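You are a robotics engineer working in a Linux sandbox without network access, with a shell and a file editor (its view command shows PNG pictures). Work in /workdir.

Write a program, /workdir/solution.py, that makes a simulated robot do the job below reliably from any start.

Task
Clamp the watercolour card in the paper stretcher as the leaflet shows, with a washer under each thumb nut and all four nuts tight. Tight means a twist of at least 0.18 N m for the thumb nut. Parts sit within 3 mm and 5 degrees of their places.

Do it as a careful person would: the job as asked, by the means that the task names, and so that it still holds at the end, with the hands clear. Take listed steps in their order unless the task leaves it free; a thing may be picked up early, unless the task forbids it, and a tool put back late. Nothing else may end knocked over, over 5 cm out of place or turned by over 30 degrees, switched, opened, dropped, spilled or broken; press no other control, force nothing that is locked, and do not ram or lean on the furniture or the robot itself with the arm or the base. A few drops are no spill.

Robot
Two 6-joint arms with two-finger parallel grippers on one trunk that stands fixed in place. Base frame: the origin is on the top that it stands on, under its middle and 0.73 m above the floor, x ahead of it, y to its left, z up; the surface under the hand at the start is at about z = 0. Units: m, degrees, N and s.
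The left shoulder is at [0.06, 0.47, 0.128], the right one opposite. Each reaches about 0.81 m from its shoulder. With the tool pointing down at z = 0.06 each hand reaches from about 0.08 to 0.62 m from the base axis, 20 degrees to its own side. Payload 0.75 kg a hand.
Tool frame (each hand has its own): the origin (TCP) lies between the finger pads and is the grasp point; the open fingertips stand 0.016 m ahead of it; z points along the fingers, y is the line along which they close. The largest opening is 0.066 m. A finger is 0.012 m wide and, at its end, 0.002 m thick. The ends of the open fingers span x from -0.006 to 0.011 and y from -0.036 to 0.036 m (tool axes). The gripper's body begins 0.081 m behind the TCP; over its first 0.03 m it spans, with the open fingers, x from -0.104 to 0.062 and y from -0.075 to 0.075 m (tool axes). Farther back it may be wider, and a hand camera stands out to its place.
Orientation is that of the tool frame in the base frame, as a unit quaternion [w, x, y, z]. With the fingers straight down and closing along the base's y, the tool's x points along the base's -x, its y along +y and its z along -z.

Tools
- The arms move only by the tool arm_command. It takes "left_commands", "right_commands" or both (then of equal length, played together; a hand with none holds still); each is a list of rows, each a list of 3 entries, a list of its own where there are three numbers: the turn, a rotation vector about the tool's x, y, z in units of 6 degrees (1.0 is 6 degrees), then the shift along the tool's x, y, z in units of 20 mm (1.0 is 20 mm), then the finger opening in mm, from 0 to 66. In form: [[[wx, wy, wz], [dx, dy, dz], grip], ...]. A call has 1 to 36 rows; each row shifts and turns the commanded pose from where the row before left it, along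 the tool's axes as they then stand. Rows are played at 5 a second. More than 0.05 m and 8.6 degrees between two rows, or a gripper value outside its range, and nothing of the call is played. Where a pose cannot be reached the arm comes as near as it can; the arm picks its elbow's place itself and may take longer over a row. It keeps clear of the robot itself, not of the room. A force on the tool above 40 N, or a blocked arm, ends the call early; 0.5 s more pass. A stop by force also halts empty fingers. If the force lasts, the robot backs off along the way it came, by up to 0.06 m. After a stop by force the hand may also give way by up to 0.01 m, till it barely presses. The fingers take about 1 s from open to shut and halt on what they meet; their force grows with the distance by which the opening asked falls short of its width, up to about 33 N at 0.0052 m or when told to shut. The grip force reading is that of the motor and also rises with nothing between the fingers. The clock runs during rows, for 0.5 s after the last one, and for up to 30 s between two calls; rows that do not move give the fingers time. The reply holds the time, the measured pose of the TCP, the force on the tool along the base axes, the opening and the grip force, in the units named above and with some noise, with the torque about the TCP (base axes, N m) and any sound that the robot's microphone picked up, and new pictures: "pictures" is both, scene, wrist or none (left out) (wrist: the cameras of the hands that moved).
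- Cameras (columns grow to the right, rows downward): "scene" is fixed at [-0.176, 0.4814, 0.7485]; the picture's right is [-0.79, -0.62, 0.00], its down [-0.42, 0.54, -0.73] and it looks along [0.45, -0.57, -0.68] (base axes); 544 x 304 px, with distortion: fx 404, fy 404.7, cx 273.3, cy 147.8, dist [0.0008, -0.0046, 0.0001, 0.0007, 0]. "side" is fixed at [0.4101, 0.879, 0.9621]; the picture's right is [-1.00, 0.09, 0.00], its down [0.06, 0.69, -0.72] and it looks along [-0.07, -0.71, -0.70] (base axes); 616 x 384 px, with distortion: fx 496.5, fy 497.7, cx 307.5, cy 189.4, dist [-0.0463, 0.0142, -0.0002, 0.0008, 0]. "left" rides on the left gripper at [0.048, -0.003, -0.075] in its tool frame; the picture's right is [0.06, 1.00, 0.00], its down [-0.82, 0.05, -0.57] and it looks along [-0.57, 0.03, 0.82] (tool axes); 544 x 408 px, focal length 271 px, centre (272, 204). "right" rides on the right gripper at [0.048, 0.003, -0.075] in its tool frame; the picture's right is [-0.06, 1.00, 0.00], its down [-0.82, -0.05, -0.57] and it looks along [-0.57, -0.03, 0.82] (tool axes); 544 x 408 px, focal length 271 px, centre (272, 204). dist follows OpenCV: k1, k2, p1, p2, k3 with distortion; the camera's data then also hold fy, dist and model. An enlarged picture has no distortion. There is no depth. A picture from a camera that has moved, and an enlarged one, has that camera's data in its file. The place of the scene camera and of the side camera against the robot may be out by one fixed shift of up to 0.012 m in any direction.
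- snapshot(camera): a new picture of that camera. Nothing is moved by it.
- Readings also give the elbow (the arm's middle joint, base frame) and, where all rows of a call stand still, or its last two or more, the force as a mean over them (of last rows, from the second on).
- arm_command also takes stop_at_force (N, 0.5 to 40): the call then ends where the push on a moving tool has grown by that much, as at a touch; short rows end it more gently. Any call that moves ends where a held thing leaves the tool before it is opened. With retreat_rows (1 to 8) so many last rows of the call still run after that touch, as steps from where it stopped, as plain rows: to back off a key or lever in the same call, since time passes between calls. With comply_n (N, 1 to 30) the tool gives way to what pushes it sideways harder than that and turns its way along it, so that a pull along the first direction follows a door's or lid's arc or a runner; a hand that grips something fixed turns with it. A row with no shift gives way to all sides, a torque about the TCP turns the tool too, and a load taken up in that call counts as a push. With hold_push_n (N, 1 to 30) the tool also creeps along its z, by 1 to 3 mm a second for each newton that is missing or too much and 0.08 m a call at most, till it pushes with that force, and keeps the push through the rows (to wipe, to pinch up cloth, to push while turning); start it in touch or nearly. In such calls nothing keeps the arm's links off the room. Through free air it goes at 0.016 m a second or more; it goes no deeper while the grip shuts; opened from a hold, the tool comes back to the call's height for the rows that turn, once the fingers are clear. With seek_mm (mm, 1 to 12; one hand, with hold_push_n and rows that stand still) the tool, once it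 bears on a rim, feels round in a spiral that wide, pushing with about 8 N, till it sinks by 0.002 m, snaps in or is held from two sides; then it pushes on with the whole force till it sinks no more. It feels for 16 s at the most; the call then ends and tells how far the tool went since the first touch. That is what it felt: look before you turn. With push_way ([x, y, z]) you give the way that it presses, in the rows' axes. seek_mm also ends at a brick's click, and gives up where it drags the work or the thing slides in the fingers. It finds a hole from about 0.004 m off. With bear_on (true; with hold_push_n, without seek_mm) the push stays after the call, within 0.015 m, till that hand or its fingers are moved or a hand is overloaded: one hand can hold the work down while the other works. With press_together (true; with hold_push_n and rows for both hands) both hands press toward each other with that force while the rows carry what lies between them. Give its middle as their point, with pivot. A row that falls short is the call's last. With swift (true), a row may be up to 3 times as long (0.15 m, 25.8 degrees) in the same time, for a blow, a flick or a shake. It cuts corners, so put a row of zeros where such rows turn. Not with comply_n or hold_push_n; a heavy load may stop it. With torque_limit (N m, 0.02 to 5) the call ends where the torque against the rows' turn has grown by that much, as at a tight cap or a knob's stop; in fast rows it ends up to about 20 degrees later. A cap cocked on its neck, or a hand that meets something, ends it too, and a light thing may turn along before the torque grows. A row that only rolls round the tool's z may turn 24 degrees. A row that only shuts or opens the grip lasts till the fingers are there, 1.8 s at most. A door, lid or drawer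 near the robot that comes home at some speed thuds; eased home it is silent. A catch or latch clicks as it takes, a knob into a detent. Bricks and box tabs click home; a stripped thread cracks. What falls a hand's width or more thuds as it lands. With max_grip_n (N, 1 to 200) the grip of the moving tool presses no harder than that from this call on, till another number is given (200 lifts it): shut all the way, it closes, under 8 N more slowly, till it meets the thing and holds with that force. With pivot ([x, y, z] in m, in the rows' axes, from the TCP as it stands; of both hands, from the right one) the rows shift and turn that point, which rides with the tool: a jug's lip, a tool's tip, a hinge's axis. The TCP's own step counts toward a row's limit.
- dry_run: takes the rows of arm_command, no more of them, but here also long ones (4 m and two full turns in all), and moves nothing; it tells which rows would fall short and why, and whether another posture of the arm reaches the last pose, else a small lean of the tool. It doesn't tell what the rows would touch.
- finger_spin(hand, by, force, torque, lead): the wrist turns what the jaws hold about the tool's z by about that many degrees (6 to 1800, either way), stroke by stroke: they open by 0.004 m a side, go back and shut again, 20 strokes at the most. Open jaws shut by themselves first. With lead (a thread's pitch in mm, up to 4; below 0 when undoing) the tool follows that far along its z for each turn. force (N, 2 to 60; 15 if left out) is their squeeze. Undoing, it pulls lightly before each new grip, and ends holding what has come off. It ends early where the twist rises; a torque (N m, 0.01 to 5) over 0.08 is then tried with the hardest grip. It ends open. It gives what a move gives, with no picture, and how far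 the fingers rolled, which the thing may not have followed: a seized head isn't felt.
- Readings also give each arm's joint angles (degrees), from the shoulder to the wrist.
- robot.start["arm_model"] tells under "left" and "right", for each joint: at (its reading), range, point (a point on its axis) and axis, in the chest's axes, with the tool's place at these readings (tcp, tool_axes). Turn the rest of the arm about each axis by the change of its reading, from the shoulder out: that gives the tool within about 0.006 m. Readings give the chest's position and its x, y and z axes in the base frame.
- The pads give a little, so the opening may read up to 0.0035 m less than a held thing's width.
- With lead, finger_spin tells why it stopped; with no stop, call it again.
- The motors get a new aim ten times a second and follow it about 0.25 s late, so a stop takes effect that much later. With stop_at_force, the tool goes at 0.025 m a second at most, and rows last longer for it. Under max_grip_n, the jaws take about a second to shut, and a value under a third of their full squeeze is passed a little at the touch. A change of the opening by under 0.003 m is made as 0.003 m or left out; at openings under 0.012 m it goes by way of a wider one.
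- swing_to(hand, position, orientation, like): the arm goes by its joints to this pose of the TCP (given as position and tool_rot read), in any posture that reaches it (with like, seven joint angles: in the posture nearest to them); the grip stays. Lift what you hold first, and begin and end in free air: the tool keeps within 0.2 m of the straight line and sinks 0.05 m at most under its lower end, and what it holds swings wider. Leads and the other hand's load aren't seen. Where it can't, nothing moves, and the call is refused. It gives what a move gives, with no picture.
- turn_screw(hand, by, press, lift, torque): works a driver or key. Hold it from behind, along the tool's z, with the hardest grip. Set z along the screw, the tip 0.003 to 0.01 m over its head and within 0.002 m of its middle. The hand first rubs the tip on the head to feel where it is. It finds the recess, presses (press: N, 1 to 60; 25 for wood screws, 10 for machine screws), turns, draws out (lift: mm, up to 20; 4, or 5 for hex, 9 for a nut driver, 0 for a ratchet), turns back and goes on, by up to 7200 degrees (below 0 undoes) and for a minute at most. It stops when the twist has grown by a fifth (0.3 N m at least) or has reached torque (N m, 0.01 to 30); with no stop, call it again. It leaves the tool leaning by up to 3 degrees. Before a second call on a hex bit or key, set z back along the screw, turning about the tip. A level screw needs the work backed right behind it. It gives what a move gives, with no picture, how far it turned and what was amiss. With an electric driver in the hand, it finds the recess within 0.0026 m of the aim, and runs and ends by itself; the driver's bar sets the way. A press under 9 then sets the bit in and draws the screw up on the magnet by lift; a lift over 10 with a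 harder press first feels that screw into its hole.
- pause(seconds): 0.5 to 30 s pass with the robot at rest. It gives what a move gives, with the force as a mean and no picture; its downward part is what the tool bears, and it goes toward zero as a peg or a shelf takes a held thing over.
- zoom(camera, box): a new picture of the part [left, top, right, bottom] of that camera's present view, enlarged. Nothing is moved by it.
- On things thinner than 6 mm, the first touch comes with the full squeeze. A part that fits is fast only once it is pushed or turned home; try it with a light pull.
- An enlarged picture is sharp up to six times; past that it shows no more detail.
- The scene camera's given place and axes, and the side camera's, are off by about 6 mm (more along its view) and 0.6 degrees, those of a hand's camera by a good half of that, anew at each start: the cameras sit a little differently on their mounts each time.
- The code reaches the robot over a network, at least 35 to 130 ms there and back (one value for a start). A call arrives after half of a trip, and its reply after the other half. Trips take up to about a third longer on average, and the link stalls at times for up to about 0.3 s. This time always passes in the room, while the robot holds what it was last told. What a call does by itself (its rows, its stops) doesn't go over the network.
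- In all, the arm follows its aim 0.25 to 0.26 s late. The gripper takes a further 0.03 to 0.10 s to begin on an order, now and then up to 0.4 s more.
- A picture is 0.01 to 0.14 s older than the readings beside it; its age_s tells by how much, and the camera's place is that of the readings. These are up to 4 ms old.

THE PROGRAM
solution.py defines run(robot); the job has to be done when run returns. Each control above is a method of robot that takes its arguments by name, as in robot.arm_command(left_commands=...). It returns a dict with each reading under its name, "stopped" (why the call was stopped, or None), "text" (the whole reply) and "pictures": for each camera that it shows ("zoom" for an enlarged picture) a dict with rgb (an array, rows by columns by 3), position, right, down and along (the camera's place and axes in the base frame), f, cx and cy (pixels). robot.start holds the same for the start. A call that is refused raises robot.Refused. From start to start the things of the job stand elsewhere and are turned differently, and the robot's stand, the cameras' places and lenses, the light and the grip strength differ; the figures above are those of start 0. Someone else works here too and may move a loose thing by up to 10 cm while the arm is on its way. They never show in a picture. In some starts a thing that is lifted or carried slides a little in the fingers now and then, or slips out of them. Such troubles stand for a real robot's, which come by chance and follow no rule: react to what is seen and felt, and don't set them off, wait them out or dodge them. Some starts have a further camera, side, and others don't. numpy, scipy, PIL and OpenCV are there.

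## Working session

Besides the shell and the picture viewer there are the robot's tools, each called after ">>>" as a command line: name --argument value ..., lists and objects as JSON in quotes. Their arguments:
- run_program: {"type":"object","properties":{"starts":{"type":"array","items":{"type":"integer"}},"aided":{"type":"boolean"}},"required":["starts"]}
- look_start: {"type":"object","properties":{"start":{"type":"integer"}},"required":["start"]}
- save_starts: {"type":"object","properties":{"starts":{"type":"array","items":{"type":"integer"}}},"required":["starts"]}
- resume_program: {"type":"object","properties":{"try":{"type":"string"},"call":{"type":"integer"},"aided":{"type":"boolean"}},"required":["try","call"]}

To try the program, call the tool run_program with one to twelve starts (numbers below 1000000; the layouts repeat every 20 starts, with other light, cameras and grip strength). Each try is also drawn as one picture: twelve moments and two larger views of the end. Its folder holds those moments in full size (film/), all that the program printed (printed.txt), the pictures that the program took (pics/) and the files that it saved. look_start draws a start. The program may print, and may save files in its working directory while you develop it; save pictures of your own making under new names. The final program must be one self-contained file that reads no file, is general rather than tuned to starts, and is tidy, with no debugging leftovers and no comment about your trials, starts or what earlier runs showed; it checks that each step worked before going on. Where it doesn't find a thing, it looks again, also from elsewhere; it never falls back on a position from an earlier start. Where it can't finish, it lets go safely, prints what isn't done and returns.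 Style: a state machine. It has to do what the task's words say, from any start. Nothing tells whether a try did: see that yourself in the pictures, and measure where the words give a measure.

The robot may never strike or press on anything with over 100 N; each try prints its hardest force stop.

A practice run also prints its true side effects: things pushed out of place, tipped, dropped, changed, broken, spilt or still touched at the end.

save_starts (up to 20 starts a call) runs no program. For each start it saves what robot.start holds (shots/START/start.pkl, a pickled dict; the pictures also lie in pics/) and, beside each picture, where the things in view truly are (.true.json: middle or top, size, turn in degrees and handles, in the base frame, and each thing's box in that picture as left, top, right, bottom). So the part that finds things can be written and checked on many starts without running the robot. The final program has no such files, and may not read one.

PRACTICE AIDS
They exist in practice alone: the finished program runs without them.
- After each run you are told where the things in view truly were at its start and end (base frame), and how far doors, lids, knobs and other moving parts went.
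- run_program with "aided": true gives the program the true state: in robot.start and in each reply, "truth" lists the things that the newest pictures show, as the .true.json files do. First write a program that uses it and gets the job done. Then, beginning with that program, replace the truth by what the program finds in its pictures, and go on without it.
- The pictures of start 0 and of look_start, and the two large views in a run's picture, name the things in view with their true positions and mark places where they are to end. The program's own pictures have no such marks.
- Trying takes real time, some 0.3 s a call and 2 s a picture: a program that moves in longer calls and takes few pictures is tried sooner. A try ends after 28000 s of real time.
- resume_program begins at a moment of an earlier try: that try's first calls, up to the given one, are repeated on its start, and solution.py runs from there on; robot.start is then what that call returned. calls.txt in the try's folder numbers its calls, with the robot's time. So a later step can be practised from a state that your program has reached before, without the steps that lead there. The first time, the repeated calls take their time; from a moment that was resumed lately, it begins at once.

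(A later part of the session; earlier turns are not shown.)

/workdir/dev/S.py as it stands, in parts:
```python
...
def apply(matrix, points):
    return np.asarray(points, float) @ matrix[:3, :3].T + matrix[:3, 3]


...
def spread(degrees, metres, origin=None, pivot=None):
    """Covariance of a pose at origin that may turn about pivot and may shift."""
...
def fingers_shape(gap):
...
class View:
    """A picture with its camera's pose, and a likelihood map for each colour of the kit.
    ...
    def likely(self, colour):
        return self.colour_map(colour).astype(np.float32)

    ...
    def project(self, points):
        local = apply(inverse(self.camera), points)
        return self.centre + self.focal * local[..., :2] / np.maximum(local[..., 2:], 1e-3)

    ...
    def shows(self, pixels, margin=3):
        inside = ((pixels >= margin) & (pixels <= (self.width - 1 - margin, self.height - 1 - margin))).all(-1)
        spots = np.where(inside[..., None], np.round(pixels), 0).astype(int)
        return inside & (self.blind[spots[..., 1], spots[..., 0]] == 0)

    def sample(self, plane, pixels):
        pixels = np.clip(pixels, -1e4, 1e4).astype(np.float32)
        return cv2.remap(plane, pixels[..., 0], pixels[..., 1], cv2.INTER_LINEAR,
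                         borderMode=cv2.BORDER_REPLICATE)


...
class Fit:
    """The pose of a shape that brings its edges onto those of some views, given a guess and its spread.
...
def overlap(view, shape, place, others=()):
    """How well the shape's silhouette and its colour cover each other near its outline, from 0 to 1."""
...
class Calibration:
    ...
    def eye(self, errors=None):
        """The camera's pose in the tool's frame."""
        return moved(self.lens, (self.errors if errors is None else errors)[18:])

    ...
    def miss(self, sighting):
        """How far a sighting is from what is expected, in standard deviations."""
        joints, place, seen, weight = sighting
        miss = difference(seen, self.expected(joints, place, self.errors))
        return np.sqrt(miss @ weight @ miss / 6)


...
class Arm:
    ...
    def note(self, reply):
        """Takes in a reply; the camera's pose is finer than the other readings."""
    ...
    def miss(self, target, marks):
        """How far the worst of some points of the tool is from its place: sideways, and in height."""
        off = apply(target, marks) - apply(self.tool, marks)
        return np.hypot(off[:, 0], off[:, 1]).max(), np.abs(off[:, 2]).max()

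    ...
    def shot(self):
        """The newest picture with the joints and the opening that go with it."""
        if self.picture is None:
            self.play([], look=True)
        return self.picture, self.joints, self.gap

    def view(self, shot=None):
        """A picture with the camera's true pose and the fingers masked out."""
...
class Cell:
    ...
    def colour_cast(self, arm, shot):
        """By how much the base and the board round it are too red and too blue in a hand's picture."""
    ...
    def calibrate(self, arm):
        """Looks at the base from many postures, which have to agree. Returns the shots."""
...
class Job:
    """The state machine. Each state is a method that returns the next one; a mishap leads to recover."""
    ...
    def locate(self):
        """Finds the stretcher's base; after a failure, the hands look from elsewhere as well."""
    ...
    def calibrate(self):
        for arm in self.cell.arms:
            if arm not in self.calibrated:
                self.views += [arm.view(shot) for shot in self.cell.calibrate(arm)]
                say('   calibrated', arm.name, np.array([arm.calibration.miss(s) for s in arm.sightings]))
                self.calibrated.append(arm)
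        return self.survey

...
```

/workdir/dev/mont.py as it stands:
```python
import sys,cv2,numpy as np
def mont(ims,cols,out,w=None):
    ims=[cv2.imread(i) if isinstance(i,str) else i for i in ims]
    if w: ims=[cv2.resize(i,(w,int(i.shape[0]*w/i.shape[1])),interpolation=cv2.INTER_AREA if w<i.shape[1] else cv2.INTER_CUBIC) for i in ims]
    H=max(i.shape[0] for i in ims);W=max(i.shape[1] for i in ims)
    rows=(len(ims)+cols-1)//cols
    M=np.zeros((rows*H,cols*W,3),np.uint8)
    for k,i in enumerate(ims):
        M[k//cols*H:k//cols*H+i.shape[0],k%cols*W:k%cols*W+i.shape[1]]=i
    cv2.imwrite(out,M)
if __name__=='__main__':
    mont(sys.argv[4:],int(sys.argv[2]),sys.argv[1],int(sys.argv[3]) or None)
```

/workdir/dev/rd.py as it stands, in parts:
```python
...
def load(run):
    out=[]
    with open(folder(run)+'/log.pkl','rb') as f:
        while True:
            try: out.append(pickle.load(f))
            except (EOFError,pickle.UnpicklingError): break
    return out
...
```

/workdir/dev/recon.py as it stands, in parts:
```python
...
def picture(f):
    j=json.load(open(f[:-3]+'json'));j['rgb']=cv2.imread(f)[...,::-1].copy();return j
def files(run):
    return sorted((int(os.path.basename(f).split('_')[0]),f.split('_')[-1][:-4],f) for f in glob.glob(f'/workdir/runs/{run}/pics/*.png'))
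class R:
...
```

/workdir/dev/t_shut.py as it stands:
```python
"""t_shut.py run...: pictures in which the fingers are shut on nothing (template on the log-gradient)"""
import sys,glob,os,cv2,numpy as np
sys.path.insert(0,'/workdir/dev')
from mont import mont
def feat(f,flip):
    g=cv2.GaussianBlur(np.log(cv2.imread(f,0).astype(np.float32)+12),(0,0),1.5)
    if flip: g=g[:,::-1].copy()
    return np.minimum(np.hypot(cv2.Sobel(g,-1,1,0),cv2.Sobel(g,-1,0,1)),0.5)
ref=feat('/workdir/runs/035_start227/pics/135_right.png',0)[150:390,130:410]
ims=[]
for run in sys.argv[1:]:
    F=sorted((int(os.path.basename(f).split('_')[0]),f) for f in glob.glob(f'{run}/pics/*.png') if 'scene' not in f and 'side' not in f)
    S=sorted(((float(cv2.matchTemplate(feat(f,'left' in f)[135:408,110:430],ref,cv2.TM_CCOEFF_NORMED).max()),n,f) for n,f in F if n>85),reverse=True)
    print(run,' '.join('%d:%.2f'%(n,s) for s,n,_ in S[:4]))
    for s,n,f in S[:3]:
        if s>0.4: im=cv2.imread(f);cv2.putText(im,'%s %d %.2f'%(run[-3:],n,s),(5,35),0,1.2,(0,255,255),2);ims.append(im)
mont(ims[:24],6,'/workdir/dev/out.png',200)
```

```bash
cd /workdir/dev && grep -n "_TINT\b.*=\|^GAMMA" src/00_head.py; cat > t_over.py <<'E'
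from recon import *
np.set_printoptions(precision=2,suppress=True,linewidth=200)
run,K=sys.argv[1],int(sys.argv[2])
r=R();r.start=pickle.load(open(f'/workdir/shots/{K}/start.pkl','rb'));job=Job(r);cell=job.cell;job.locate();print(cell.base[:3,3],cell.left.gains)
F=[f for n,c,f in files(run) if c=='left' and n>0];arm=cell.left;shots=[]
def travel(arm,goal,**o): arm.note({**r.start,'pictures':{arm.name:picture(F.pop(0))}});shots.append(arm.shot())
cell.travel=travel
try: cell.calibrate(arm);print('OK')
except Trouble as t: print(t)
print('gains',arm.gains,np.round([arm.calibration.miss(s) for s in arm.sightings],1))
ims=[]
for s in shots:
    v=arm.view(s);fit=Fit([v],cell.base_shape,cell.base,spread(2,0.006),(16,10,5,3,3))
    fv=View(s[0],arm.gains,arm.calibration.eye());ff=Fit([fv],fingers_shape(s[2]),np.eye(4),spread(1,0.004),(16,8,4,3))
    top=apply(fit.place,np.array([(x,y,0) for x in np.linspace(-.09,.09,15) for y in np.linspace(-.12,.12,15)]));px=v.project(top);raw=v.sample(v.rgb.astype(np.float32),px[None])[0,v.shows(px)]
    print('sup %.2f ov %.2f'%(fit.support,overlap(v,cell.base_shape,fit.place)),'fingers %.2f'%ff.support,'wood',np.median(raw,0),np.percentile(raw,90,axis=0),np.array(cell.colour_cast(arm,s)).ravel())
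    ims.append(np.vstack([v.rgb[::2,::2,::-1],np.dstack([np.uint8(255*v.likely(c)[::2,::2]) for c in('board','white','wood')])]))
cv2.imwrite('/workdir/dev/out.png',np.vstack([np.hstack(ims[:5]),np.hstack(ims[5:10])]))
E
python3 t_over.py 047_start347 347
```

```text
46:WOOD_TINT = (0.185, -0.285)
47:BOARD_TINT = (-0.12, 0.06)
48:WASHER_TINT = (-0.025, 0.05)
51:GAMMA = 1.35
[ 0.35 -0.06  0.04] [1.12 1.   0.98]
the left hand's camera cannot make out the stretcher's base
gains [1.04 1.   1.04] [0.3 0.3 1.4 0.4 1.1 0.2]
sup 0.74 ov 0.75 fingers 0.25 wood [254.96 254.01 186.93] [255.   255.   218.43] [-0.18 -0.01  0.   -0.04]
sup 0.86 ov 0.91 fingers 0.35 wood [254.39 239.31 170.19] [255.   255.   202.77] [-0.13 -0.03  0.01 -0.04]
sup 0.72 ov 0.72 fingers 0.18 wood [254.54 241.45 170.38] [255.   255.   216.83] [-0.13 -0.04  0.   -0.04]
sup 0.97 ov 0.86 fingers 0.35 wood [254.68 231.24 162.7 ] [255.   255.   198.69] [-0.11 -0.05  0.   -0.04]
sup 0.97 ov 0.90 fingers 0.45 wood [254.73 242.96 171.01] [255.   255.   196.92] [-0.14 -0.06  0.01 -0.27]
sup 0.94 ov 0.94 fingers 0.48 wood [254.78 238.16 168.91] [255.   254.95 188.76] [-0.13 -0.05  0.01 -0.04]
sup 0.96 ov 0.92 fingers 0.40 wood [254.62 239.75 167.59] [255.   254.6  189.12] [-0.13 -0.05  0.01 -0.04]
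sup 0.86 ov 0.77 fingers 0.46 wood [254.53 228.3  161.42] [255.   255.   209.89] [-0.08 -0.05  0.   -0.04]
sup 0.88 ov 0.87 fingers 0.36 wood [254.64 234.35 172.13] [255.   254.99 202.11] [-0.11 -0.03  0.   -0.04]
sup 0.97 ov 0.91 fingers 0.36 wood [254.5  228.75 164.02] [255.  255.  196.5] [-0.08 -0.03 -0.   -0.03]
```

View /workdir/dev/out.png

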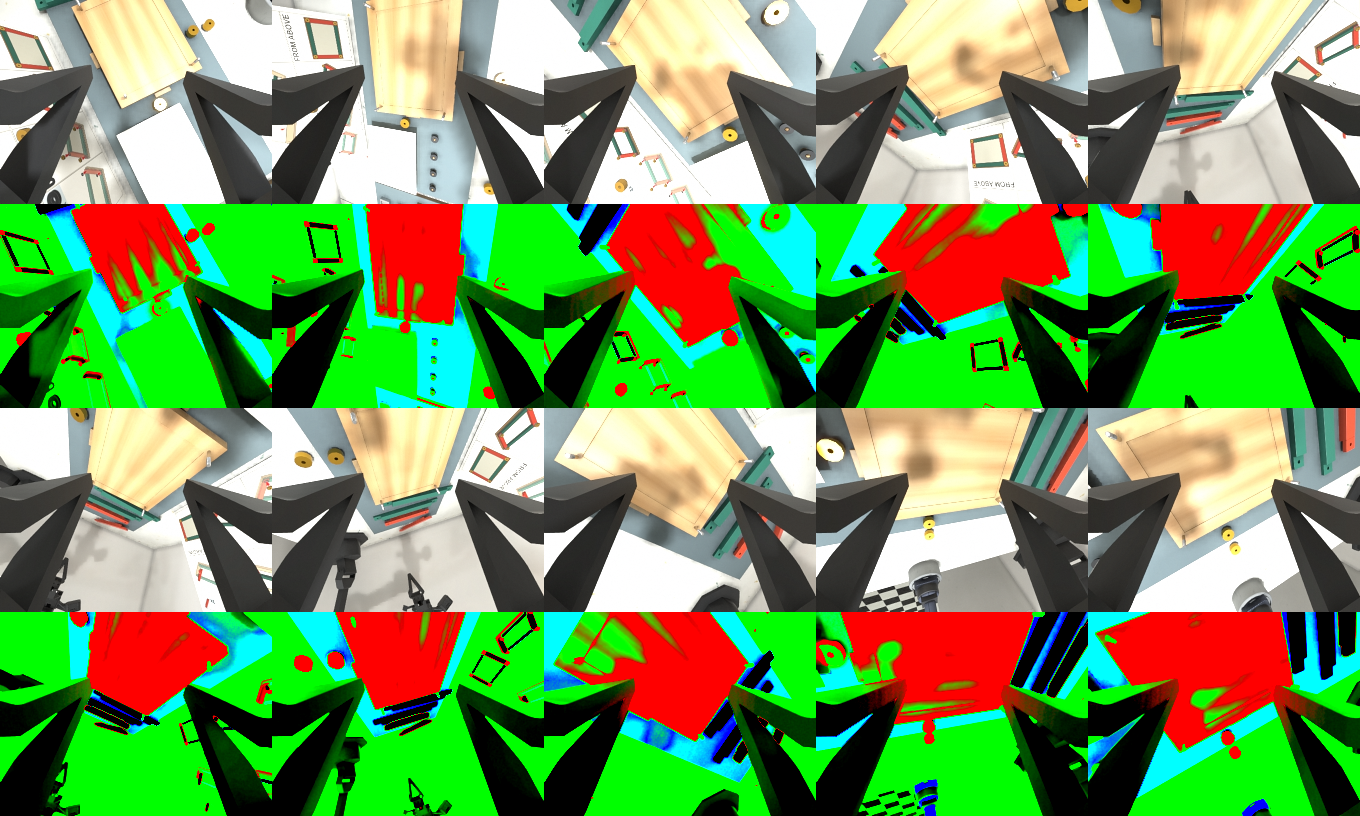

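```bash
cd /workdir; cmp solution.py dev/final_047.py && echo same; wc -l solution.py; ls dev/src; sed -n 1,200p dev/src/30_vision.py
```

```text
same
2620 solution.py
00_head.py
10_geometry.py
20_shapes.py
30_vision.py
40_kinematics.py
50_arm.py
55_room.py
58_parts.py
60_finding.py
70_cell.py
72_eyes.py
75_plan.py
80_hands.py
82_card.py
85_nuts.py
90_job.py
# ---------------------------------------------------------------- pictures

def ramp(value, low, high):
    return np.clip((value - low) / (high - low), 0, 1)


def tints(pixels):
    return np.log((pixels[..., ::2] + 5.0) / (pixels[..., 1:2] + 5.0))


def gains_against(cast):
    return np.exp(-np.insert(cast, 1, 0))


def white_gains(rgb):
    """Channel gains that make the bright, nearly neutral pixels of a picture grey."""
    pixels = np.asarray(rgb)[::3, ::3].reshape(-1, 3)
    pale = (np.abs(tints(pixels)).max(1) < 0.2) & (pixels[:, 1] > 130) & (pixels.max(1) < 245)
    return gains_against(np.median(tints(pixels[pale]), 0)) if pale.sum() > 300 else np.ones(3)


class View:
    """A picture with its camera's pose, and a likelihood map for each colour of the kit.

    The maps are bulky, so only the few that were used last are kept.
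    """

    def __init__(self, picture, gains, camera=None):
        rgb = np.asarray(picture["rgb"])
        self.focal = np.array([picture["f"], picture.get("fy", picture["f"])], float)
        self.centre = np.array([picture["cx"], picture["cy"]], float) - 0.5
        if picture.get("dist") is not None:
            lens = np.array([[self.focal[0], 0, self.centre[0]], [0, self.focal[1], self.centre[1]], [0, 0, 1]])
            rgb = cv2.undistort(rgb, lens, np.asarray(picture["dist"], float))
        self.camera = picture_pose(picture) if camera is None else camera
        self.rgb, self.gains = rgb, gains.astype(np.float32)
        self.height, self.width = rgb.shape[:2]
        self.blind = np.zeros((self.height, self.width), np.uint8)

    @property
    @lru_cache(maxsize=4)
    def image(self):
        return cv2.GaussianBlur(self.rgb.astype(np.float32), (0, 0), 0.6) * self.gains

    @lru_cache(maxsize=10)
    def likely(self, colour):
        return self.colour_map(colour).astype(np.float32)

    def colour_map(self, colour):
        """How likely each pixel has this colour. A washer's dark metal may mirror the red of a bar."""
        if colour == "glare":
            return ramp(self.rgb.max(2).astype(np.float32), 235, 250)
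        soft = cv2.GaussianBlur(self.image, (0, 0), 0.7)
        level, (red, blue) = soft.max(2) + 5, np.moveaxis(tints(soft), 2, 0)
        if colour == "green":
            return ramp(-red - blue, 0.17, 0.33) * ramp(-red, 0.1, 0.25)
        if colour == "red":
            return ramp(red + 0.4 * blue, 0.25, 0.42)
        if colour == "wood":
            return ramp(red - blue, 0.13, 0.27) * ramp(red + 0.4 * blue, 0.42, 0.25)
        if colour == "brass":
            return ramp(-blue, 0.35, 0.7) * ramp(red, 0.65, 0.5)
        if colour == "board":
            return ramp(blue - red, 0.04, 0.11) * ramp(-red - blue, 0.33, 0.17)
        if colour == "white":
            neutral = ramp(red - blue, 0.25, 0.15) * ramp(blue - red - 0.1 * ramp(level, 130, 180), 0.13, 0.07)
            return np.maximum(neutral * ramp(level, 60, 100), self.likely("glare") * ramp(red - blue, 0.2, 0.1))
        mirrored = np.clip(red - WASHER_TINT[0], 0, 0.45 * ramp(level, 75, 55))
        tinge = np.hypot(red - mirrored - WASHER_TINT[0], (blue - WASHER_TINT[1]) / 2)
        if colour == "grey":
            return ramp(tinge * ramp(level, 0, 35), 0.075, 0.045) * ramp(level, 125, 95)
        if colour == "dark":
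            return ramp(np.log(level) + 5 * np.minimum(tinge, 0.15), 5.7, 3.1)
        return ramp(level, 90, 55)

    def sides(self, colour, lines):
        """Along lines of pixels: how likely the colour is just before and just after each of them."""
        inside = self.sample(self.likely("dark" if colour == "grey" else colour), lines)
        before, after = (inside[:, :-6] + inside[:, 1:-5]) / 2, (inside[:, 5:-1] + inside[:, 6:]) / 2
        if colour == "grey":
            return ramp(before, 0.15, 0.3), ramp(before - after, 0.06, 0.01)
        if colour == "brass":
            return np.maximum(before, self.sample(self.likely("glare"), lines[:, :-6])), after
        return before, after

    def project(self, points):
        local = apply(inverse(self.camera), points)
        return self.centre + self.focal * local[..., :2] / np.maximum(local[..., 2:], 1e-3)

    def ray(self, pixels):
        flat = (np.asarray(pixels, float) - self.centre) / self.focal
        return np.concatenate([flat, np.ones_like(flat[..., :1])], -1) @ self.camera[:3, :3].T

    def on_plane(self, pixels, height):
        rays = self.ray(pixels)
        return self.camera[:3, 3] + rays * (height - self.camera[2, 3]) / np.minimum(rays[..., 2:], -1e-3)

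    def shows(self, pixels, margin=3):
        inside = ((pixels >= margin) & (pixels <= (self.width - 1 - margin, self.height - 1 - margin))).all(-1)
        spots = np.where(inside[..., None], np.round(pixels), 0).astype(int)
        return inside & (self.blind[spots[..., 1], spots[..., 0]] == 0)

    def sample(self, plane, pixels):
        pixels = np.clip(pixels, -1e4, 1e4).astype(np.float32)
        return cv2.remap(plane, pixels[..., 0], pixels[..., 1], cv2.INTER_LINEAR,
                         borderMode=cv2.BORDER_REPLICATE)


def picture_pose(picture):
    axes = np.array([picture["right"], picture["down"], picture["along"]], float).T
    return pose(picture["position"], Rotation.from_matrix(axes).as_matrix())


class Trace:
    """The edges that a view offers near the outline of a shape: a few candidates for each point."""

    CANDIDATES = 3

    def __init__(self, view, shape, offset, origin, reach, others):
        self.view = view
        eye, place = view.camera[:3, 3], origin @ offset
        points, along, inward, crease, weights = shape.edges(apply(inverse(place), eye))
        world = apply(place, points)
        pixels = view.project(world)
        keep = view.shows(pixels) & (apply(inverse(view.camera), world)[:, 2] > 0.01)
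        for other, other_place in others:
            back = inverse(other_place)
            keep &= ~other.hides(apply(back, eye), apply(back, world))
        self.points, self.weights = apply(offset, points[keep]), weights[keep]
        if not keep.any():
            return
        pixels, crease = pixels[keep], crease[keep]
        tangent = view.project(apply(place, points[keep] + 1e-4 * along[keep])) - pixels
        tangent /= np.linalg.norm(tangent, axis=1)[:, None] + 1e-12
        normal = tangent[:, ::-1] * (1, -1)
        into = view.project(apply(place, points[keep] + 1e-4 * inward[keep])) - pixels
        normal *= np.where((into * normal).sum(1) > 0, -1, 1)[:, None]
        steps = np.arange(-reach - 3, reach + 4)
        lines = pixels[:, None] + steps[None, :, None] * normal[:, None]
        profile = sum(view.sample(view.image, lines + side * tangent[:, None]) for side in (-1, 0, 1)) / 3
        before, after = view.sides(shape.colour, lines)
        contrast = (np.linalg.norm(profile[:, 4:-2] - profile[:, 2:-4], axis=2)
                    / (np.linalg.norm(profile[:, 3:-3], axis=2) + 40))
        light = profile ** GAMMA
        slope = np.linalg.norm(light[:, 4:-2] - light[:, 2:-4], axis=2)
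        score = np.sqrt(np.minimum(contrast, 0.3) / 0.3) * ramp(contrast, 0.015, 0.04) * before
        score *= np.where(crease[:, None], 0.6 + 0.4 * after, 1 - 0.85 * after)
        score *= view.shows(lines[:, 3:-3], 1)
        peak = (slope[:, 1:-1] >= slope[:, :-2]) & (slope[:, 1:-1] > slope[:, 2:])
        score = score[:, 1:-1] * peak
        best = np.argsort(-score, 1)[:, :self.CANDIDATES]
        left, middle, right = (np.take_along_axis(slope, best + k, 1) for k in range(3))
        fine = np.clip(0.5 * (left - right) / np.minimum(left - 2 * middle + right, -1e-6), -0.5, 0.5)
        self.normal = normal
        self.scores = np.take_along_axis(score, best, 1)
        self.targets = (pixels * normal).sum(1)[:, None] + best + 1 - reach + fine

    def match(self, place, width):
        """For each point: the miss in pixels, how much it counts, and its change with the pose."""
        view = self.view
        world = apply(place, self.points)
        local = apply(inverse(view.camera), world)
        depth = np.maximum(local[:, 2], 1e-3)
        pixels = view.centre + view.focal * local[:, :2] / depth[:, None]
        misses = self.targets - (pixels * self.normal).sum(1)[:, None]
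        trust = self.scores * np.exp(-0.5 * (misses / width) ** 2)
        best = trust.argmax(1)[:, None]
        scaled = self.normal * view.focal / depth[:, None]
        pull = np.c_[scaled, -(scaled * local[:, :2]).sum(1) / depth] @ view.camera[:3, :3].T
        slopes = np.c_[np.cross(world - place[:3, 3], pull), pull]
        return (np.take_along_axis(misses, best, 1)[:, 0],
                np.take_along_axis(trust, best, 1)[:, 0] * self.weights, slopes)


class Fit:
    """The pose of a shape that brings its edges onto those of some views, given a guess and its spread.

    Others are shapes that stand in the way; riders are fixed to the shape, and their edges count too.
    Support is the share of the edges that were found; weakest is that share in the worst direction.
    """

    POINTS_ALIKE = 8.0

    def __init__(self, views, shape, guess, covariance, reaches=(10, 5, 3), others=(), riders=()):
        self.place, self.support, self.weakest, self.count = guess, 0.0, 0.0, 0
        self.information = np.zeros((6, 6))
        prior, pieces = np.linalg.inv(covariance), [(shape, np.eye(4)), *riders]
        for reach in reaches:
            placed = [(piece, self.place @ offset) for piece, offset in pieces]
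            traces = [Trace(view, *piece, self.place, reach, [*others, *placed[:index], *placed[index + 1:]])
                      for view in views for index, piece in enumerate(pieces)]
            traces = [trace for trace in traces if len(trace.points)]
            self.count = sum(len(trace.points) for trace in traces)
            if self.count < 6:
                self.support = self.weakest = 0.0
                break
            for width in np.array([0.6, 0.45, 0.3, 0.25]) * reach:
                misses, trust, slopes = self.match(traces, width)
                weights = trust / (self.POINTS_ALIKE * (0.4 * max(width, 0.8)) ** 2)
                self.information = slopes.T @ (slopes * weights[:, None])
```

```bash
cd /workdir; python3 dev/t_shut.py runs/047_start* 2>&1 | tail -40; for d in runs/047_start*; do [ -d $d ] && echo $d $(grep -c swing_to $d/calls.txt) $(wc -l < $d/calls.txt); done
```

```text
runs/047_start342 421:0.27 376:0.26 314:0.26 322:0.26
runs/047_start343 912:0.54 432:0.16 433:0.15 437:0.15
runs/047_start345 86:0.45 368:0.15 121:0.14 380:0.14
runs/047_start347 136:0.12 134:0.10 117:0.10 118:0.09
runs/047_start349 86:0.44 759:0.33 337:0.21 336:0.21
runs/047_start350 951:0.18 304:0.17 334:0.17 281:0.17
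runs/047_start354 925:0.20 926:0.18 927:0.16 619:0.16
runs/047_start355 588:0.52 329:0.15 313:0.14 316:0.14
runs/047_start357 787:0.57 756:0.54 111:0.15 175:0.14
runs/047_start359 319:0.19 355:0.17 326:0.16 927:0.15
runs/047_start342 6 1319
runs/047_start343 7 995
runs/047_start345 6 1020
runs/047_start347 2 103
runs/047_start349 7 1364
runs/047_start350 6 1040
runs/047_start354 6 1029
runs/047_start355 7 1077
runs/047_start357 8 1019
runs/047_start359 6 1008
```

```bash
cd /workdir; cat dev/src/72_eyes.py; cat dev/t_over.py
```

```text
# ---------------------------------------------------------------- keeping track of the parts

class Lookout:
    """Finds the parts with the hands' cameras and keeps the cell's list of them true."""

    def __init__(self, cell):
        self.cell = cell

    def allowed(self, kind, without=None):
        """A test for the places where a part of this kind may yet turn up; on top of a seated part is one."""
        cell = self.cell
        taken = [part for part in cell.lying(without) if part.kind is not CARD or kind is CARD]

        def test(points):
            x, y, _ = np.moveaxis(apply(inverse(cell.base), points), -1, 0)
            free = (x > -0.29) & (x < BOARD_HALF[0] + 0.03) & (y > -WALL) & (y < np.where(x < -0.17, 0.5, 0.42))
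            for arm in cell.arms:
                free &= np.linalg.norm(points[..., :2] - arm.chain.shoulder[:2], axis=-1) > 0.1
            for part in taken:
                local = apply(inverse(levelled(part.place)), points)
                beside = (np.abs(local[..., :2]) > part.kind.size[:2] + 0.009 * (kind is WASHER)).any(-1)
                free &= beside | (part.done & (local[..., 2] > part.kind.half[2]))
            return free
        return test

    def finds(self, kind, views, without=None, **window):
        """Good fits of unlisted parts of this kind: on the work top, then on the bars that are home."""
        cell, allowed = self.cell, self.allowed(kind, without)
        plans = [Plan(views, 0.04 if kind is CARD else 0.02, **window)]
        if any(part.done for part in cell.parts if part.kind is LONG_BAR):
            plans.append(Plan(views, BASE_TOP + BAR_THICK + kind.half[2], cell.base[:2, 3], np.add(BASE_HALF, 0.03)))
        return (fit for plan in plans for fit in search(kind, plan, allowed, cell.screens(without))
                if fit.rating > 0.6 and allowed(fit.place[:3, 3]))

    def missing(self, kind):
        return len(kind.seats) - sum(part.kind is kind for part in self.cell.parts)

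    def gather(self, views):
        """Adds to the list what the views show of the parts that are missing from it."""
        for kind in (CARD, LONG_BAR, SHORT_BAR, NUT, WASHER):
            fits = self.finds(kind, views) if self.missing(kind) else ()
            for fit in sorted(fits, key=lambda fit: -fit.rating):
                say('   candidate', kind.name, '%.2f %.2f' % (fit.rating, fit.weakest), fit.place[:3, 3] * 1000)
                if self.missing(kind) and (fit.weakest > 0.25 or fit.rating > 0.7) and self.allowed(kind)(fit.place[:3, 3]):
                    self.cell.add(Part(kind, tidied(kind, fit.place)))

    def survey(self, views=()):
        """Looks over the whole work top, and once more from elsewhere if a part is still missing."""
        cell, views = self.cell, list(views)
        spots = apply(cell.base, [(x, y, -0.02) for x in np.arange(-0.28, 0.19, 0.02) for y in np.arange(-0.57, 0.5, 0.02)])
        spots = spots[self.allowed(CARD)(spots) | (np.abs(apply(inverse(cell.base), spots)[:, 1]) < 0.4)]

        def cover(shown, eye):
            sight = eye - spots
            return shown * (sight[:, 2] / np.linalg.norm(sight, axis=1)) ** 3

        covered = sum(cover(view.shows(view.project(spots)), view.camera[:3, 3]) for view in views)
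        for wanted in (0.6, 1.8):
            for arm in sorted(cell.arms, key=lambda arm: abs(arm.tool[1, 3])):
                mine = spots[:, 1] * arm.chain.side > -0.02
                options = [(joints, cover(arm.sees(tool, spots), point - sight))
                           for point in spots[mine][::53] for joints, tool, sight in cell.viewpoints(arm, point, 0.35, (0, 20))
                           if cell.room_for(arm, tool, cell.fixed) > 0.06]
                for _ in range(6):
                    gains = [np.minimum(gain, np.maximum(wanted - covered, 0))[mine].sum() for _, gain in options]
                    best = np.argmax([gain * (1 - arm.effort(joints) / 400) for gain, (joints, _) in zip(gains, options)])
                    if gains[best] < 4:
                        break
                    joints, gain = options.pop(best)
                    arm.opening = WIDE_OPEN
                    cell.travel(arm, joints, look=True)
                    views.append(arm.view())
                    covered = covered + gain
            self.gather(views)
            if not any(self.missing(kind) for kind in KINDS):
                return

    def views_of(self, arm, points, distance, screens=(), unlike=()):
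        """Views of some points from two sides, as far as the arm can get them, and unlike some earlier views."""
        views = []
        for _ in range(2):
            sights = [points.mean(0) - view.camera[:3, 3] for view in (*unlike, *views)]
            options = (self.cell.viewpoint(arm, points, distance * factor, sights, screens) for factor in (1, 1.3, 1.7))
            joints = next((joints for joints in options if joints is not None), None)
            if joints is not None:
                arm.opening = WIDE_OPEN
                self.cell.travel(arm, joints, look=True)
                views.append(arm.view())
        return views

    def close_views(self, arm, part, place, unlike=()):
        return self.views_of(arm, apply(place, part.kind.cloud), part.kind.distance, self.cell.screens(part), unlike)

    def confirm(self, arm, part):
        """Makes sure from the hand's newest picture that a part is still there, and corrects its place.

        An edge of the card may not show against pale things, so the others have to do at a second go.
        """
        fit = rated_fit(part.kind, [arm.view()], part.place, spread(0.7, [0.002, 0.002, 0.001]), (8, 5, 3),
                        self.cell.screens(part, arm))
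        say('   check', part.kind.name, '%.2f %.2f' % (fit.rating, fit.weakest), mm(difference(fit.place, part.place)), true(arm, part=part, place=fit.place))
        pinned = fit.weakest > 0.1 or (part.kind is CARD and part.setbacks)
        if fit.rating < (0.33 if part.kind.radius else 0.5) or not pinned:
            raise Trouble(f"the {part.kind.name} has been moved")
        part.place = shifted(part.place, fit.place[:3, 3] - part.place[:3, 3])

    def check_grip(self, arm, keep=True):
        """Sees how the held part sits in the fingers. A passing strain is not kept as its grip.

        This camera looks along a bar, so it is left to the other one to tell how far that has slid.
        A washer is tried at several tilts; shadows easily make it look rounder than it is, but not flatter.
        """
        kind, tool, view = arm.part.kind, arm.tool, arm.view()
        degrees = {NUT: (3, 10, 3), WASHER: (1, 1, 3)}.get(kind, (2, 3, 1))
        play = spread(degrees, (0.003, 0.0005, 0.003), arm.grip[:3, 3], TIP * UP)
        if not kind.radius:
            along = np.r_[0, 0, 0, arm.grip[:3, 0]] / 0.00003
            play = np.linalg.inv(np.linalg.inv(play) + np.outer(along, along))
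        axes, fits = np.kron(np.eye(2), tool[:3, :3]), []
        for tilt in (0, 10, 20, 32, -10, -20) if kind is WASHER else [0]:
            guess = tool @ moved(arm.grip, np.radians([0, tilt, 0, 0, 0, 0]))
            fit = rated_fit(kind, [view], guess, axes @ play @ axes.T, (14, 8, 4, 3))
            fits.append((max(0.003 * tilt, -0.012 * tilt) - fit.support, fit))
        _, fit = cheapest(fits)
        say('   grip', kind.name, '%.2f %.2f %.2f' % (fit.rating, fit.support, fit.weakest), mm(difference(inverse(tool) @ fit.place, arm.grip)), 'gap %.1f' % (1000 * arm.gap))
        if (fit.rating < 0.45 and fit.support < 0.6) or abs(arm.gap - arm.width) > 0.004:
            raise Trouble(f"the {kind.name} is not where it should be in the fingers")
        arm.part.place = fit.place
        if keep:
            arm.grip = inverse(tool) @ fit.place

    def sees_stud(self, arm):
        """Whether a stud stands out in front of the held washer in the hand's newest picture; it is far the brighter."""
        view, place = arm.view(), arm.part.place
        sight = unit(apply(inverse(place), view.camera[:3, 3]))
        behind = -sight * (1, 1, 0) * min(0.005 / sight[2], 0.0045 / np.hypot(*sight[:2]))
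        rim = WASHER.cloud[1::2] * (1, 1, 0)
        top = place @ pose(WASHER_THICK / 2 * UP)
        stud, face = (np.median(view.sample(view.image[..., 1], view.project(apply(top, points))[None])) + 5
                      for points in (behind + 0.13 * rim, 0.7 * rim))
        say('   stud %.2f' % (stud / face))
        return stud > 1.6 * face

    def measure(self, arm):
        """The other hand looks where the held bar and the base are. Returns whether it saw the bar.

        The bar's height and lean are already well known from its own hand's camera.
        """
        cell, part, helper = self.cell, arm.part, self.cell.other(arm)
        arm.relax(look=True)
        views = self.close_views(helper, part, arm.tool @ arm.grip)
        arm.play([], look=True)
        part.place = arm.tool @ arm.grip
        axes = np.kron(np.eye(2), part.place[:3, :3])
        doubt = axes @ spread((1, 1, 0.5), (0.006, 0.0015, 0.0007)) @ axes.T
        fit = rated_fit(part.kind, views, part.place, doubt, (24, 14, 8, 5, 3), cell.screens(part))
        say('   measured %.2f %.2f' % (fit.rating, fit.weakest), len(views), mm(difference(fit.place, part.place)), true(arm, place=fit.place))
        if fit.rating > 0.55:
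            part.place, arm.grip = fit.place, inverse(arm.tool) @ fit.place
            self.track_base(views)
        cell.park(helper)
        return fit.rating > 0.55

    def fit_base(self, views, guess, doubt, reaches, viewer=None):
        """A fit of the base together with the bars that are home on it."""
        cell = self.cell
        bars = [part for part in cell.parts if part.done and part.kind in (LONG_BAR, SHORT_BAR)]
        others = [(part.kind.shape, part.place) for part in cell.parts if part not in bars] + cell.busy_hands(viewer)
        riders = [(bar.kind.shape, bar.kind.seats[bar.seat]) for bar in bars]
        return Fit(views, cell.base_shape, guess, doubt, reaches, others, riders)

    def track_base(self, views, viewer=None):
        """Follows the base, which has some play between its cleats."""
        doubt = spread((0.01, 0.01, 0.5), (0.0015, 0.0015, 0.0001))
        fit = self.fit_base(views, self.cell.base, doubt, (10, 6, 4, 3), viewer)
        say('   base %.2f %.2f' % (fit.support, fit.weakest), fit.count, mm(difference(fit.place, self.cell.base)))
        if fit.support > 0.5:
            self.cell.place_base(fit.place)

    def refind_base(self, arm):
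        """Looks at the whole base from two sides, in case it has been pushed out of its cleats."""
        cell, doubt = self.cell, spread((0.01, 0.01, 3), (0.01, 0.01, 0.0001))
        views = self.views_of(arm, apply(cell.base, cell.base_shape.points[::4]), 0.36)
        steps = [np.zeros(6), *cell.chance.multivariate_normal(np.zeros(6), doubt, 8)]
        fit = max((self.fit_base(views, moved(cell.base, step), doubt, (18, 10, 5, 3)) for step in steps),
                  key=lambda fit: fit.support + fit.weakest)
        say('   refound base %.2f %.2f' % (fit.support, fit.weakest), fit.count, mm(difference(fit.place, cell.base)))
        if fit.support > 0.55 and fit.weakest > 0.3:
            cell.place_base(fit.place)

    def follow_nut(self, arm, nut):
        """Finds a nut on its stud in the hand's newest picture; the base may have given way."""
        view = arm.view()
        fit = max((rated_fit(NUT, [view], guess, spread(0.5, 0.003), (14, 8, 4, 3))
                   for guess in (nut.place, slide_onto(view, NUT.shape, nut.place, 30))), key=lambda fit: fit.rating)
        say('      nut %.2f' % fit.rating, 1000 * apply(inverse(arm.tool), fit.place[:3, 3]), true(arm, part=nut, place=fit.place))
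        if fit.rating < 0.6:
            raise Trouble("a thumb nut is not between the fingers")
        nut.place = shifted(nut.place, fit.place[:3, 3] - nut.place[:3, 3])

    def seat_miss(self, arm, part):
        """How far the corners of a part on a seat are from their places, in the base's axes; None if it is not there."""
        cell, kind, views = self.cell, part.kind, []
        for _ in range(2):
            views = self.close_views(arm, part, cell.base @ kind.seats[part.seat], views)
            self.track_base(views)
            goal = cell.seat_place(part, part.seat)
            guess = part.place if kind is CARD else shifted(goal, (kind is NUT and not part.tight) * THREAD_LENGTH * UP)
            doubt = spread((1, 1, 3), (0.005, 0.005, 0.001)) if kind is CARD else spread((3, 3, 0.5), (0.001, 0.001, 0.004))
            fit = rated_fit(kind, views, guess, doubt, (12, 7, 4, 3), cell.screens(part))
            say('   seated? %.2f %.2f' % (fit.rating, fit.weakest), len(views), mm(difference(fit.place, goal)), true(arm, part=part, place=fit.place))
            if fit.rating > 0.55:
                part.place = fit.place
                return (apply(fit.place, kind.cloud) - apply(goal, kind.cloud)) @ cell.base[:3, :3]
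        return None

    def inspect(self, arm, part):
        """Takes a close look at a part from two sides; follows it if it has been moved."""
        cell, kind, views = self.cell, part.kind, []
        for _ in range(3):
            views = self.close_views(arm, part, part.place, views)
            if not views:
                break
            fit = identify(kind, views, levelled(part.place), cell.screens(part))
            alone = [rated_fit(kind, [view], fit.place, spread(0.5, 0.0007), (3,), cell.screens(part)).rating for view in views]
            say('   inspect',kind.name,fit.place[:3,3]*1000,'tilt %.0f'%angle_between(fit.place[:3,2],UP),'%.2f'%fit.rating,np.array(alone))
            if fit.rating > 0.68 and alone[-1] > 0.55:
                part.place = tidied(kind, fit.place)
                sunk = -clearance(cell.fixed[:2], apply(part.place, kind.cloud))
                part.place = shifted(part.place, np.clip(sunk, 0, 0.0015) * UP)
                return
            window = {"middle": part.place[:2, 3], "reach": [0.13 + kind.size.max()] * 2}
            fit = next(self.finds(kind, views[-1:], part, **window), None)
            if fit is None:
                break
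            part.place = fit.place
        cell.parts.remove(part)
        raise Trouble(f"a {kind.name} is not where it was seen")


from recon import *
np.set_printoptions(precision=2,suppress=True,linewidth=200)
run,K=sys.argv[1],int(sys.argv[2])
r=R();r.start=pickle.load(open(f'/workdir/shots/{K}/start.pkl','rb'));job=Job(r);cell=job.cell;job.locate();print(cell.base[:3,3],cell.left.gains)
F=[f for n,c,f in files(run) if c=='left' and n>0];arm=cell.left;shots=[]
def travel(arm,goal,**o): arm.note({**r.start,'pictures':{arm.name:picture(F.pop(0))}});shots.append(arm.shot())
cell.travel=travel
try: cell.calibrate(arm);print('OK')
except Trouble as t: print(t)
print('gains',arm.gains,np.round([arm.calibration.miss(s) for s in arm.sightings],1))
ims=[]
for s in shots:
    v=arm.view(s);fit=Fit([v],cell.base_shape,cell.base,spread(2,0.006),(16,10,5,3,3))
    fv=View(s[0],arm.gains,arm.calibration.eye());ff=Fit([fv],fingers_shape(s[2]),np.eye(4),spread(1,0.004),(16,8,4,3))
    top=apply(fit.place,np.array([(x,y,0) for x in np.linspace(-.09,.09,15) for y in np.linspace(-.12,.12,15)]));px=v.project(top);raw=v.sample(v.rgb.astype(np.float32),px[None])[0,v.shows(px)]
    print('sup %.2f ov %.2f'%(fit.support,overlap(v,cell.base_shape,fit.place)),'fingers %.2f'%ff.support,'wood',np.median(raw,0),np.percentile(raw,90,axis=0),np.array(cell.colour_cast(arm,s)).ravel())
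    ims.append(np.vstack([v.rgb[::2,::2,::-1],np.dstack([np.uint8(255*v.likely(c)[::2,::2]) for c in('board','white','wood')])]))
cv2.imwrite('/workdir/dev/out.png',np.vstack([np.hstack(ims[:5]),np.hstack(ims[5:10])]))
```

```bash
cd /workdir; grep -n "gains\|colour_cast\|View(" dev/src/*.py; grep -n "\"black\"\|\"dark\"\|\"white\"\|\"grey\"\|\"glare\"" dev/src/*.py
```

```text
dev/src/30_vision.py:11:def gains_against(cast):
dev/src/30_vision.py:15:def white_gains(rgb):
dev/src/30_vision.py:16:    """Channel gains that make the bright, nearly neutral pixels of a picture grey."""
dev/src/30_vision.py:19:    return gains_against(np.median(tints(pixels[pale]), 0)) if pale.sum() > 300 else np.ones(3)
dev/src/30_vision.py:28:    def __init__(self, picture, gains, camera=None):
dev/src/30_vision.py:36:        self.rgb, self.gains = rgb, gains.astype(np.float32)
dev/src/30_vision.py:43:        return cv2.GaussianBlur(self.rgb.astype(np.float32), (0, 0), 0.6) * self.gains
dev/src/50_arm.py:24:        self.gains = white_gains(picture["rgb"])
dev/src/50_arm.py:219:        view = View(picture, self.gains, tool @ self.calibration.eye())
dev/src/70_cell.py:155:    def colour_cast(self, arm, shot):
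dev/src/70_cell.py:163:            shown = view.sample(view.image, pixels[None])[0, view.shows(pixels)] / arm.gains
dev/src/70_cell.py:186:        view = View(shot[0], arm.gains, arm.calibration.eye())
dev/src/70_cell.py:211:            casts += self.colour_cast(arm, shots[-1])
dev/src/70_cell.py:212:            arm.gains = gains_against(np.median(casts, 0)) if casts else arm.gains
dev/src/72_eyes.py:65:                    gains = [np.minimum(gain, np.maximum(wanted - covered, 0))[mine].sum() for _, gain in options]
dev/src/72_eyes.py:66:                    best = np.argmax([gain * (1 - arm.effort(joints) / 400) for gain, (joints, _) in zip(gains, options)])
dev/src/72_eyes.py:67:                    if gains[best] < 4:
dev/src/72_eyes.py:97:        An edge of the card may not show against pale things, so the others have to do at a second go.
dev/src/82_card.py:23:        """The hand pitched down against the card, with its lower fingertip at a point counted from the edge."""
dev/src/90_job.py:40:        views = [View(pictures[name], white_gains(pictures[name]["rgb"])) for name in ("scene", "side") if name in pictures]
dev/src/20_shapes.py:153:    shape = Shape("grey", 0.8)
dev/src/20_shapes.py:169:    shape = Shape("black")
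dev/src/20_shapes.py:182:    shape = Shape("black")
dev/src/30_vision.py:51:        if colour == "glare":
dev/src/30_vision.py:65:        if colour == "white":
dev/src/30_vision.py:67:            return np.maximum(neutral * ramp(level, 60, 100), self.likely("glare") * ramp(red - blue, 0.2, 0.1))
dev/src/30_vision.py:70:        if colour == "grey":
dev/src/30_vision.py:72:        if colour == "dark":
dev/src/30_vision.py:78:        inside = self.sample(self.likely("dark" if colour == "grey" else colour), lines)
dev/src/30_vision.py:80:        if colour == "grey":
dev/src/30_vision.py:83:            return np.maximum(before, self.sample(self.likely("glare"), lines[:, :-6])), after
dev/src/30_vision.py:236:        colour = np.maximum(colour, inside * view.sample(view.likely("glare"), grid))
dev/src/58_parts.py:86:CARD = Kind("card", slab_shape(CARD_HALF, CARD_THICK / 2, -CARD_THICK / 2, "white", 0.005),
dev/src/60_finding.py:29:            layers = (np.maximum(layer, 1.3 * glare - 1) for layer, glare in zip(layers, self.layers("glare")))
dev/src/60_finding.py:52:        for layer in self.layers("dark"):
```

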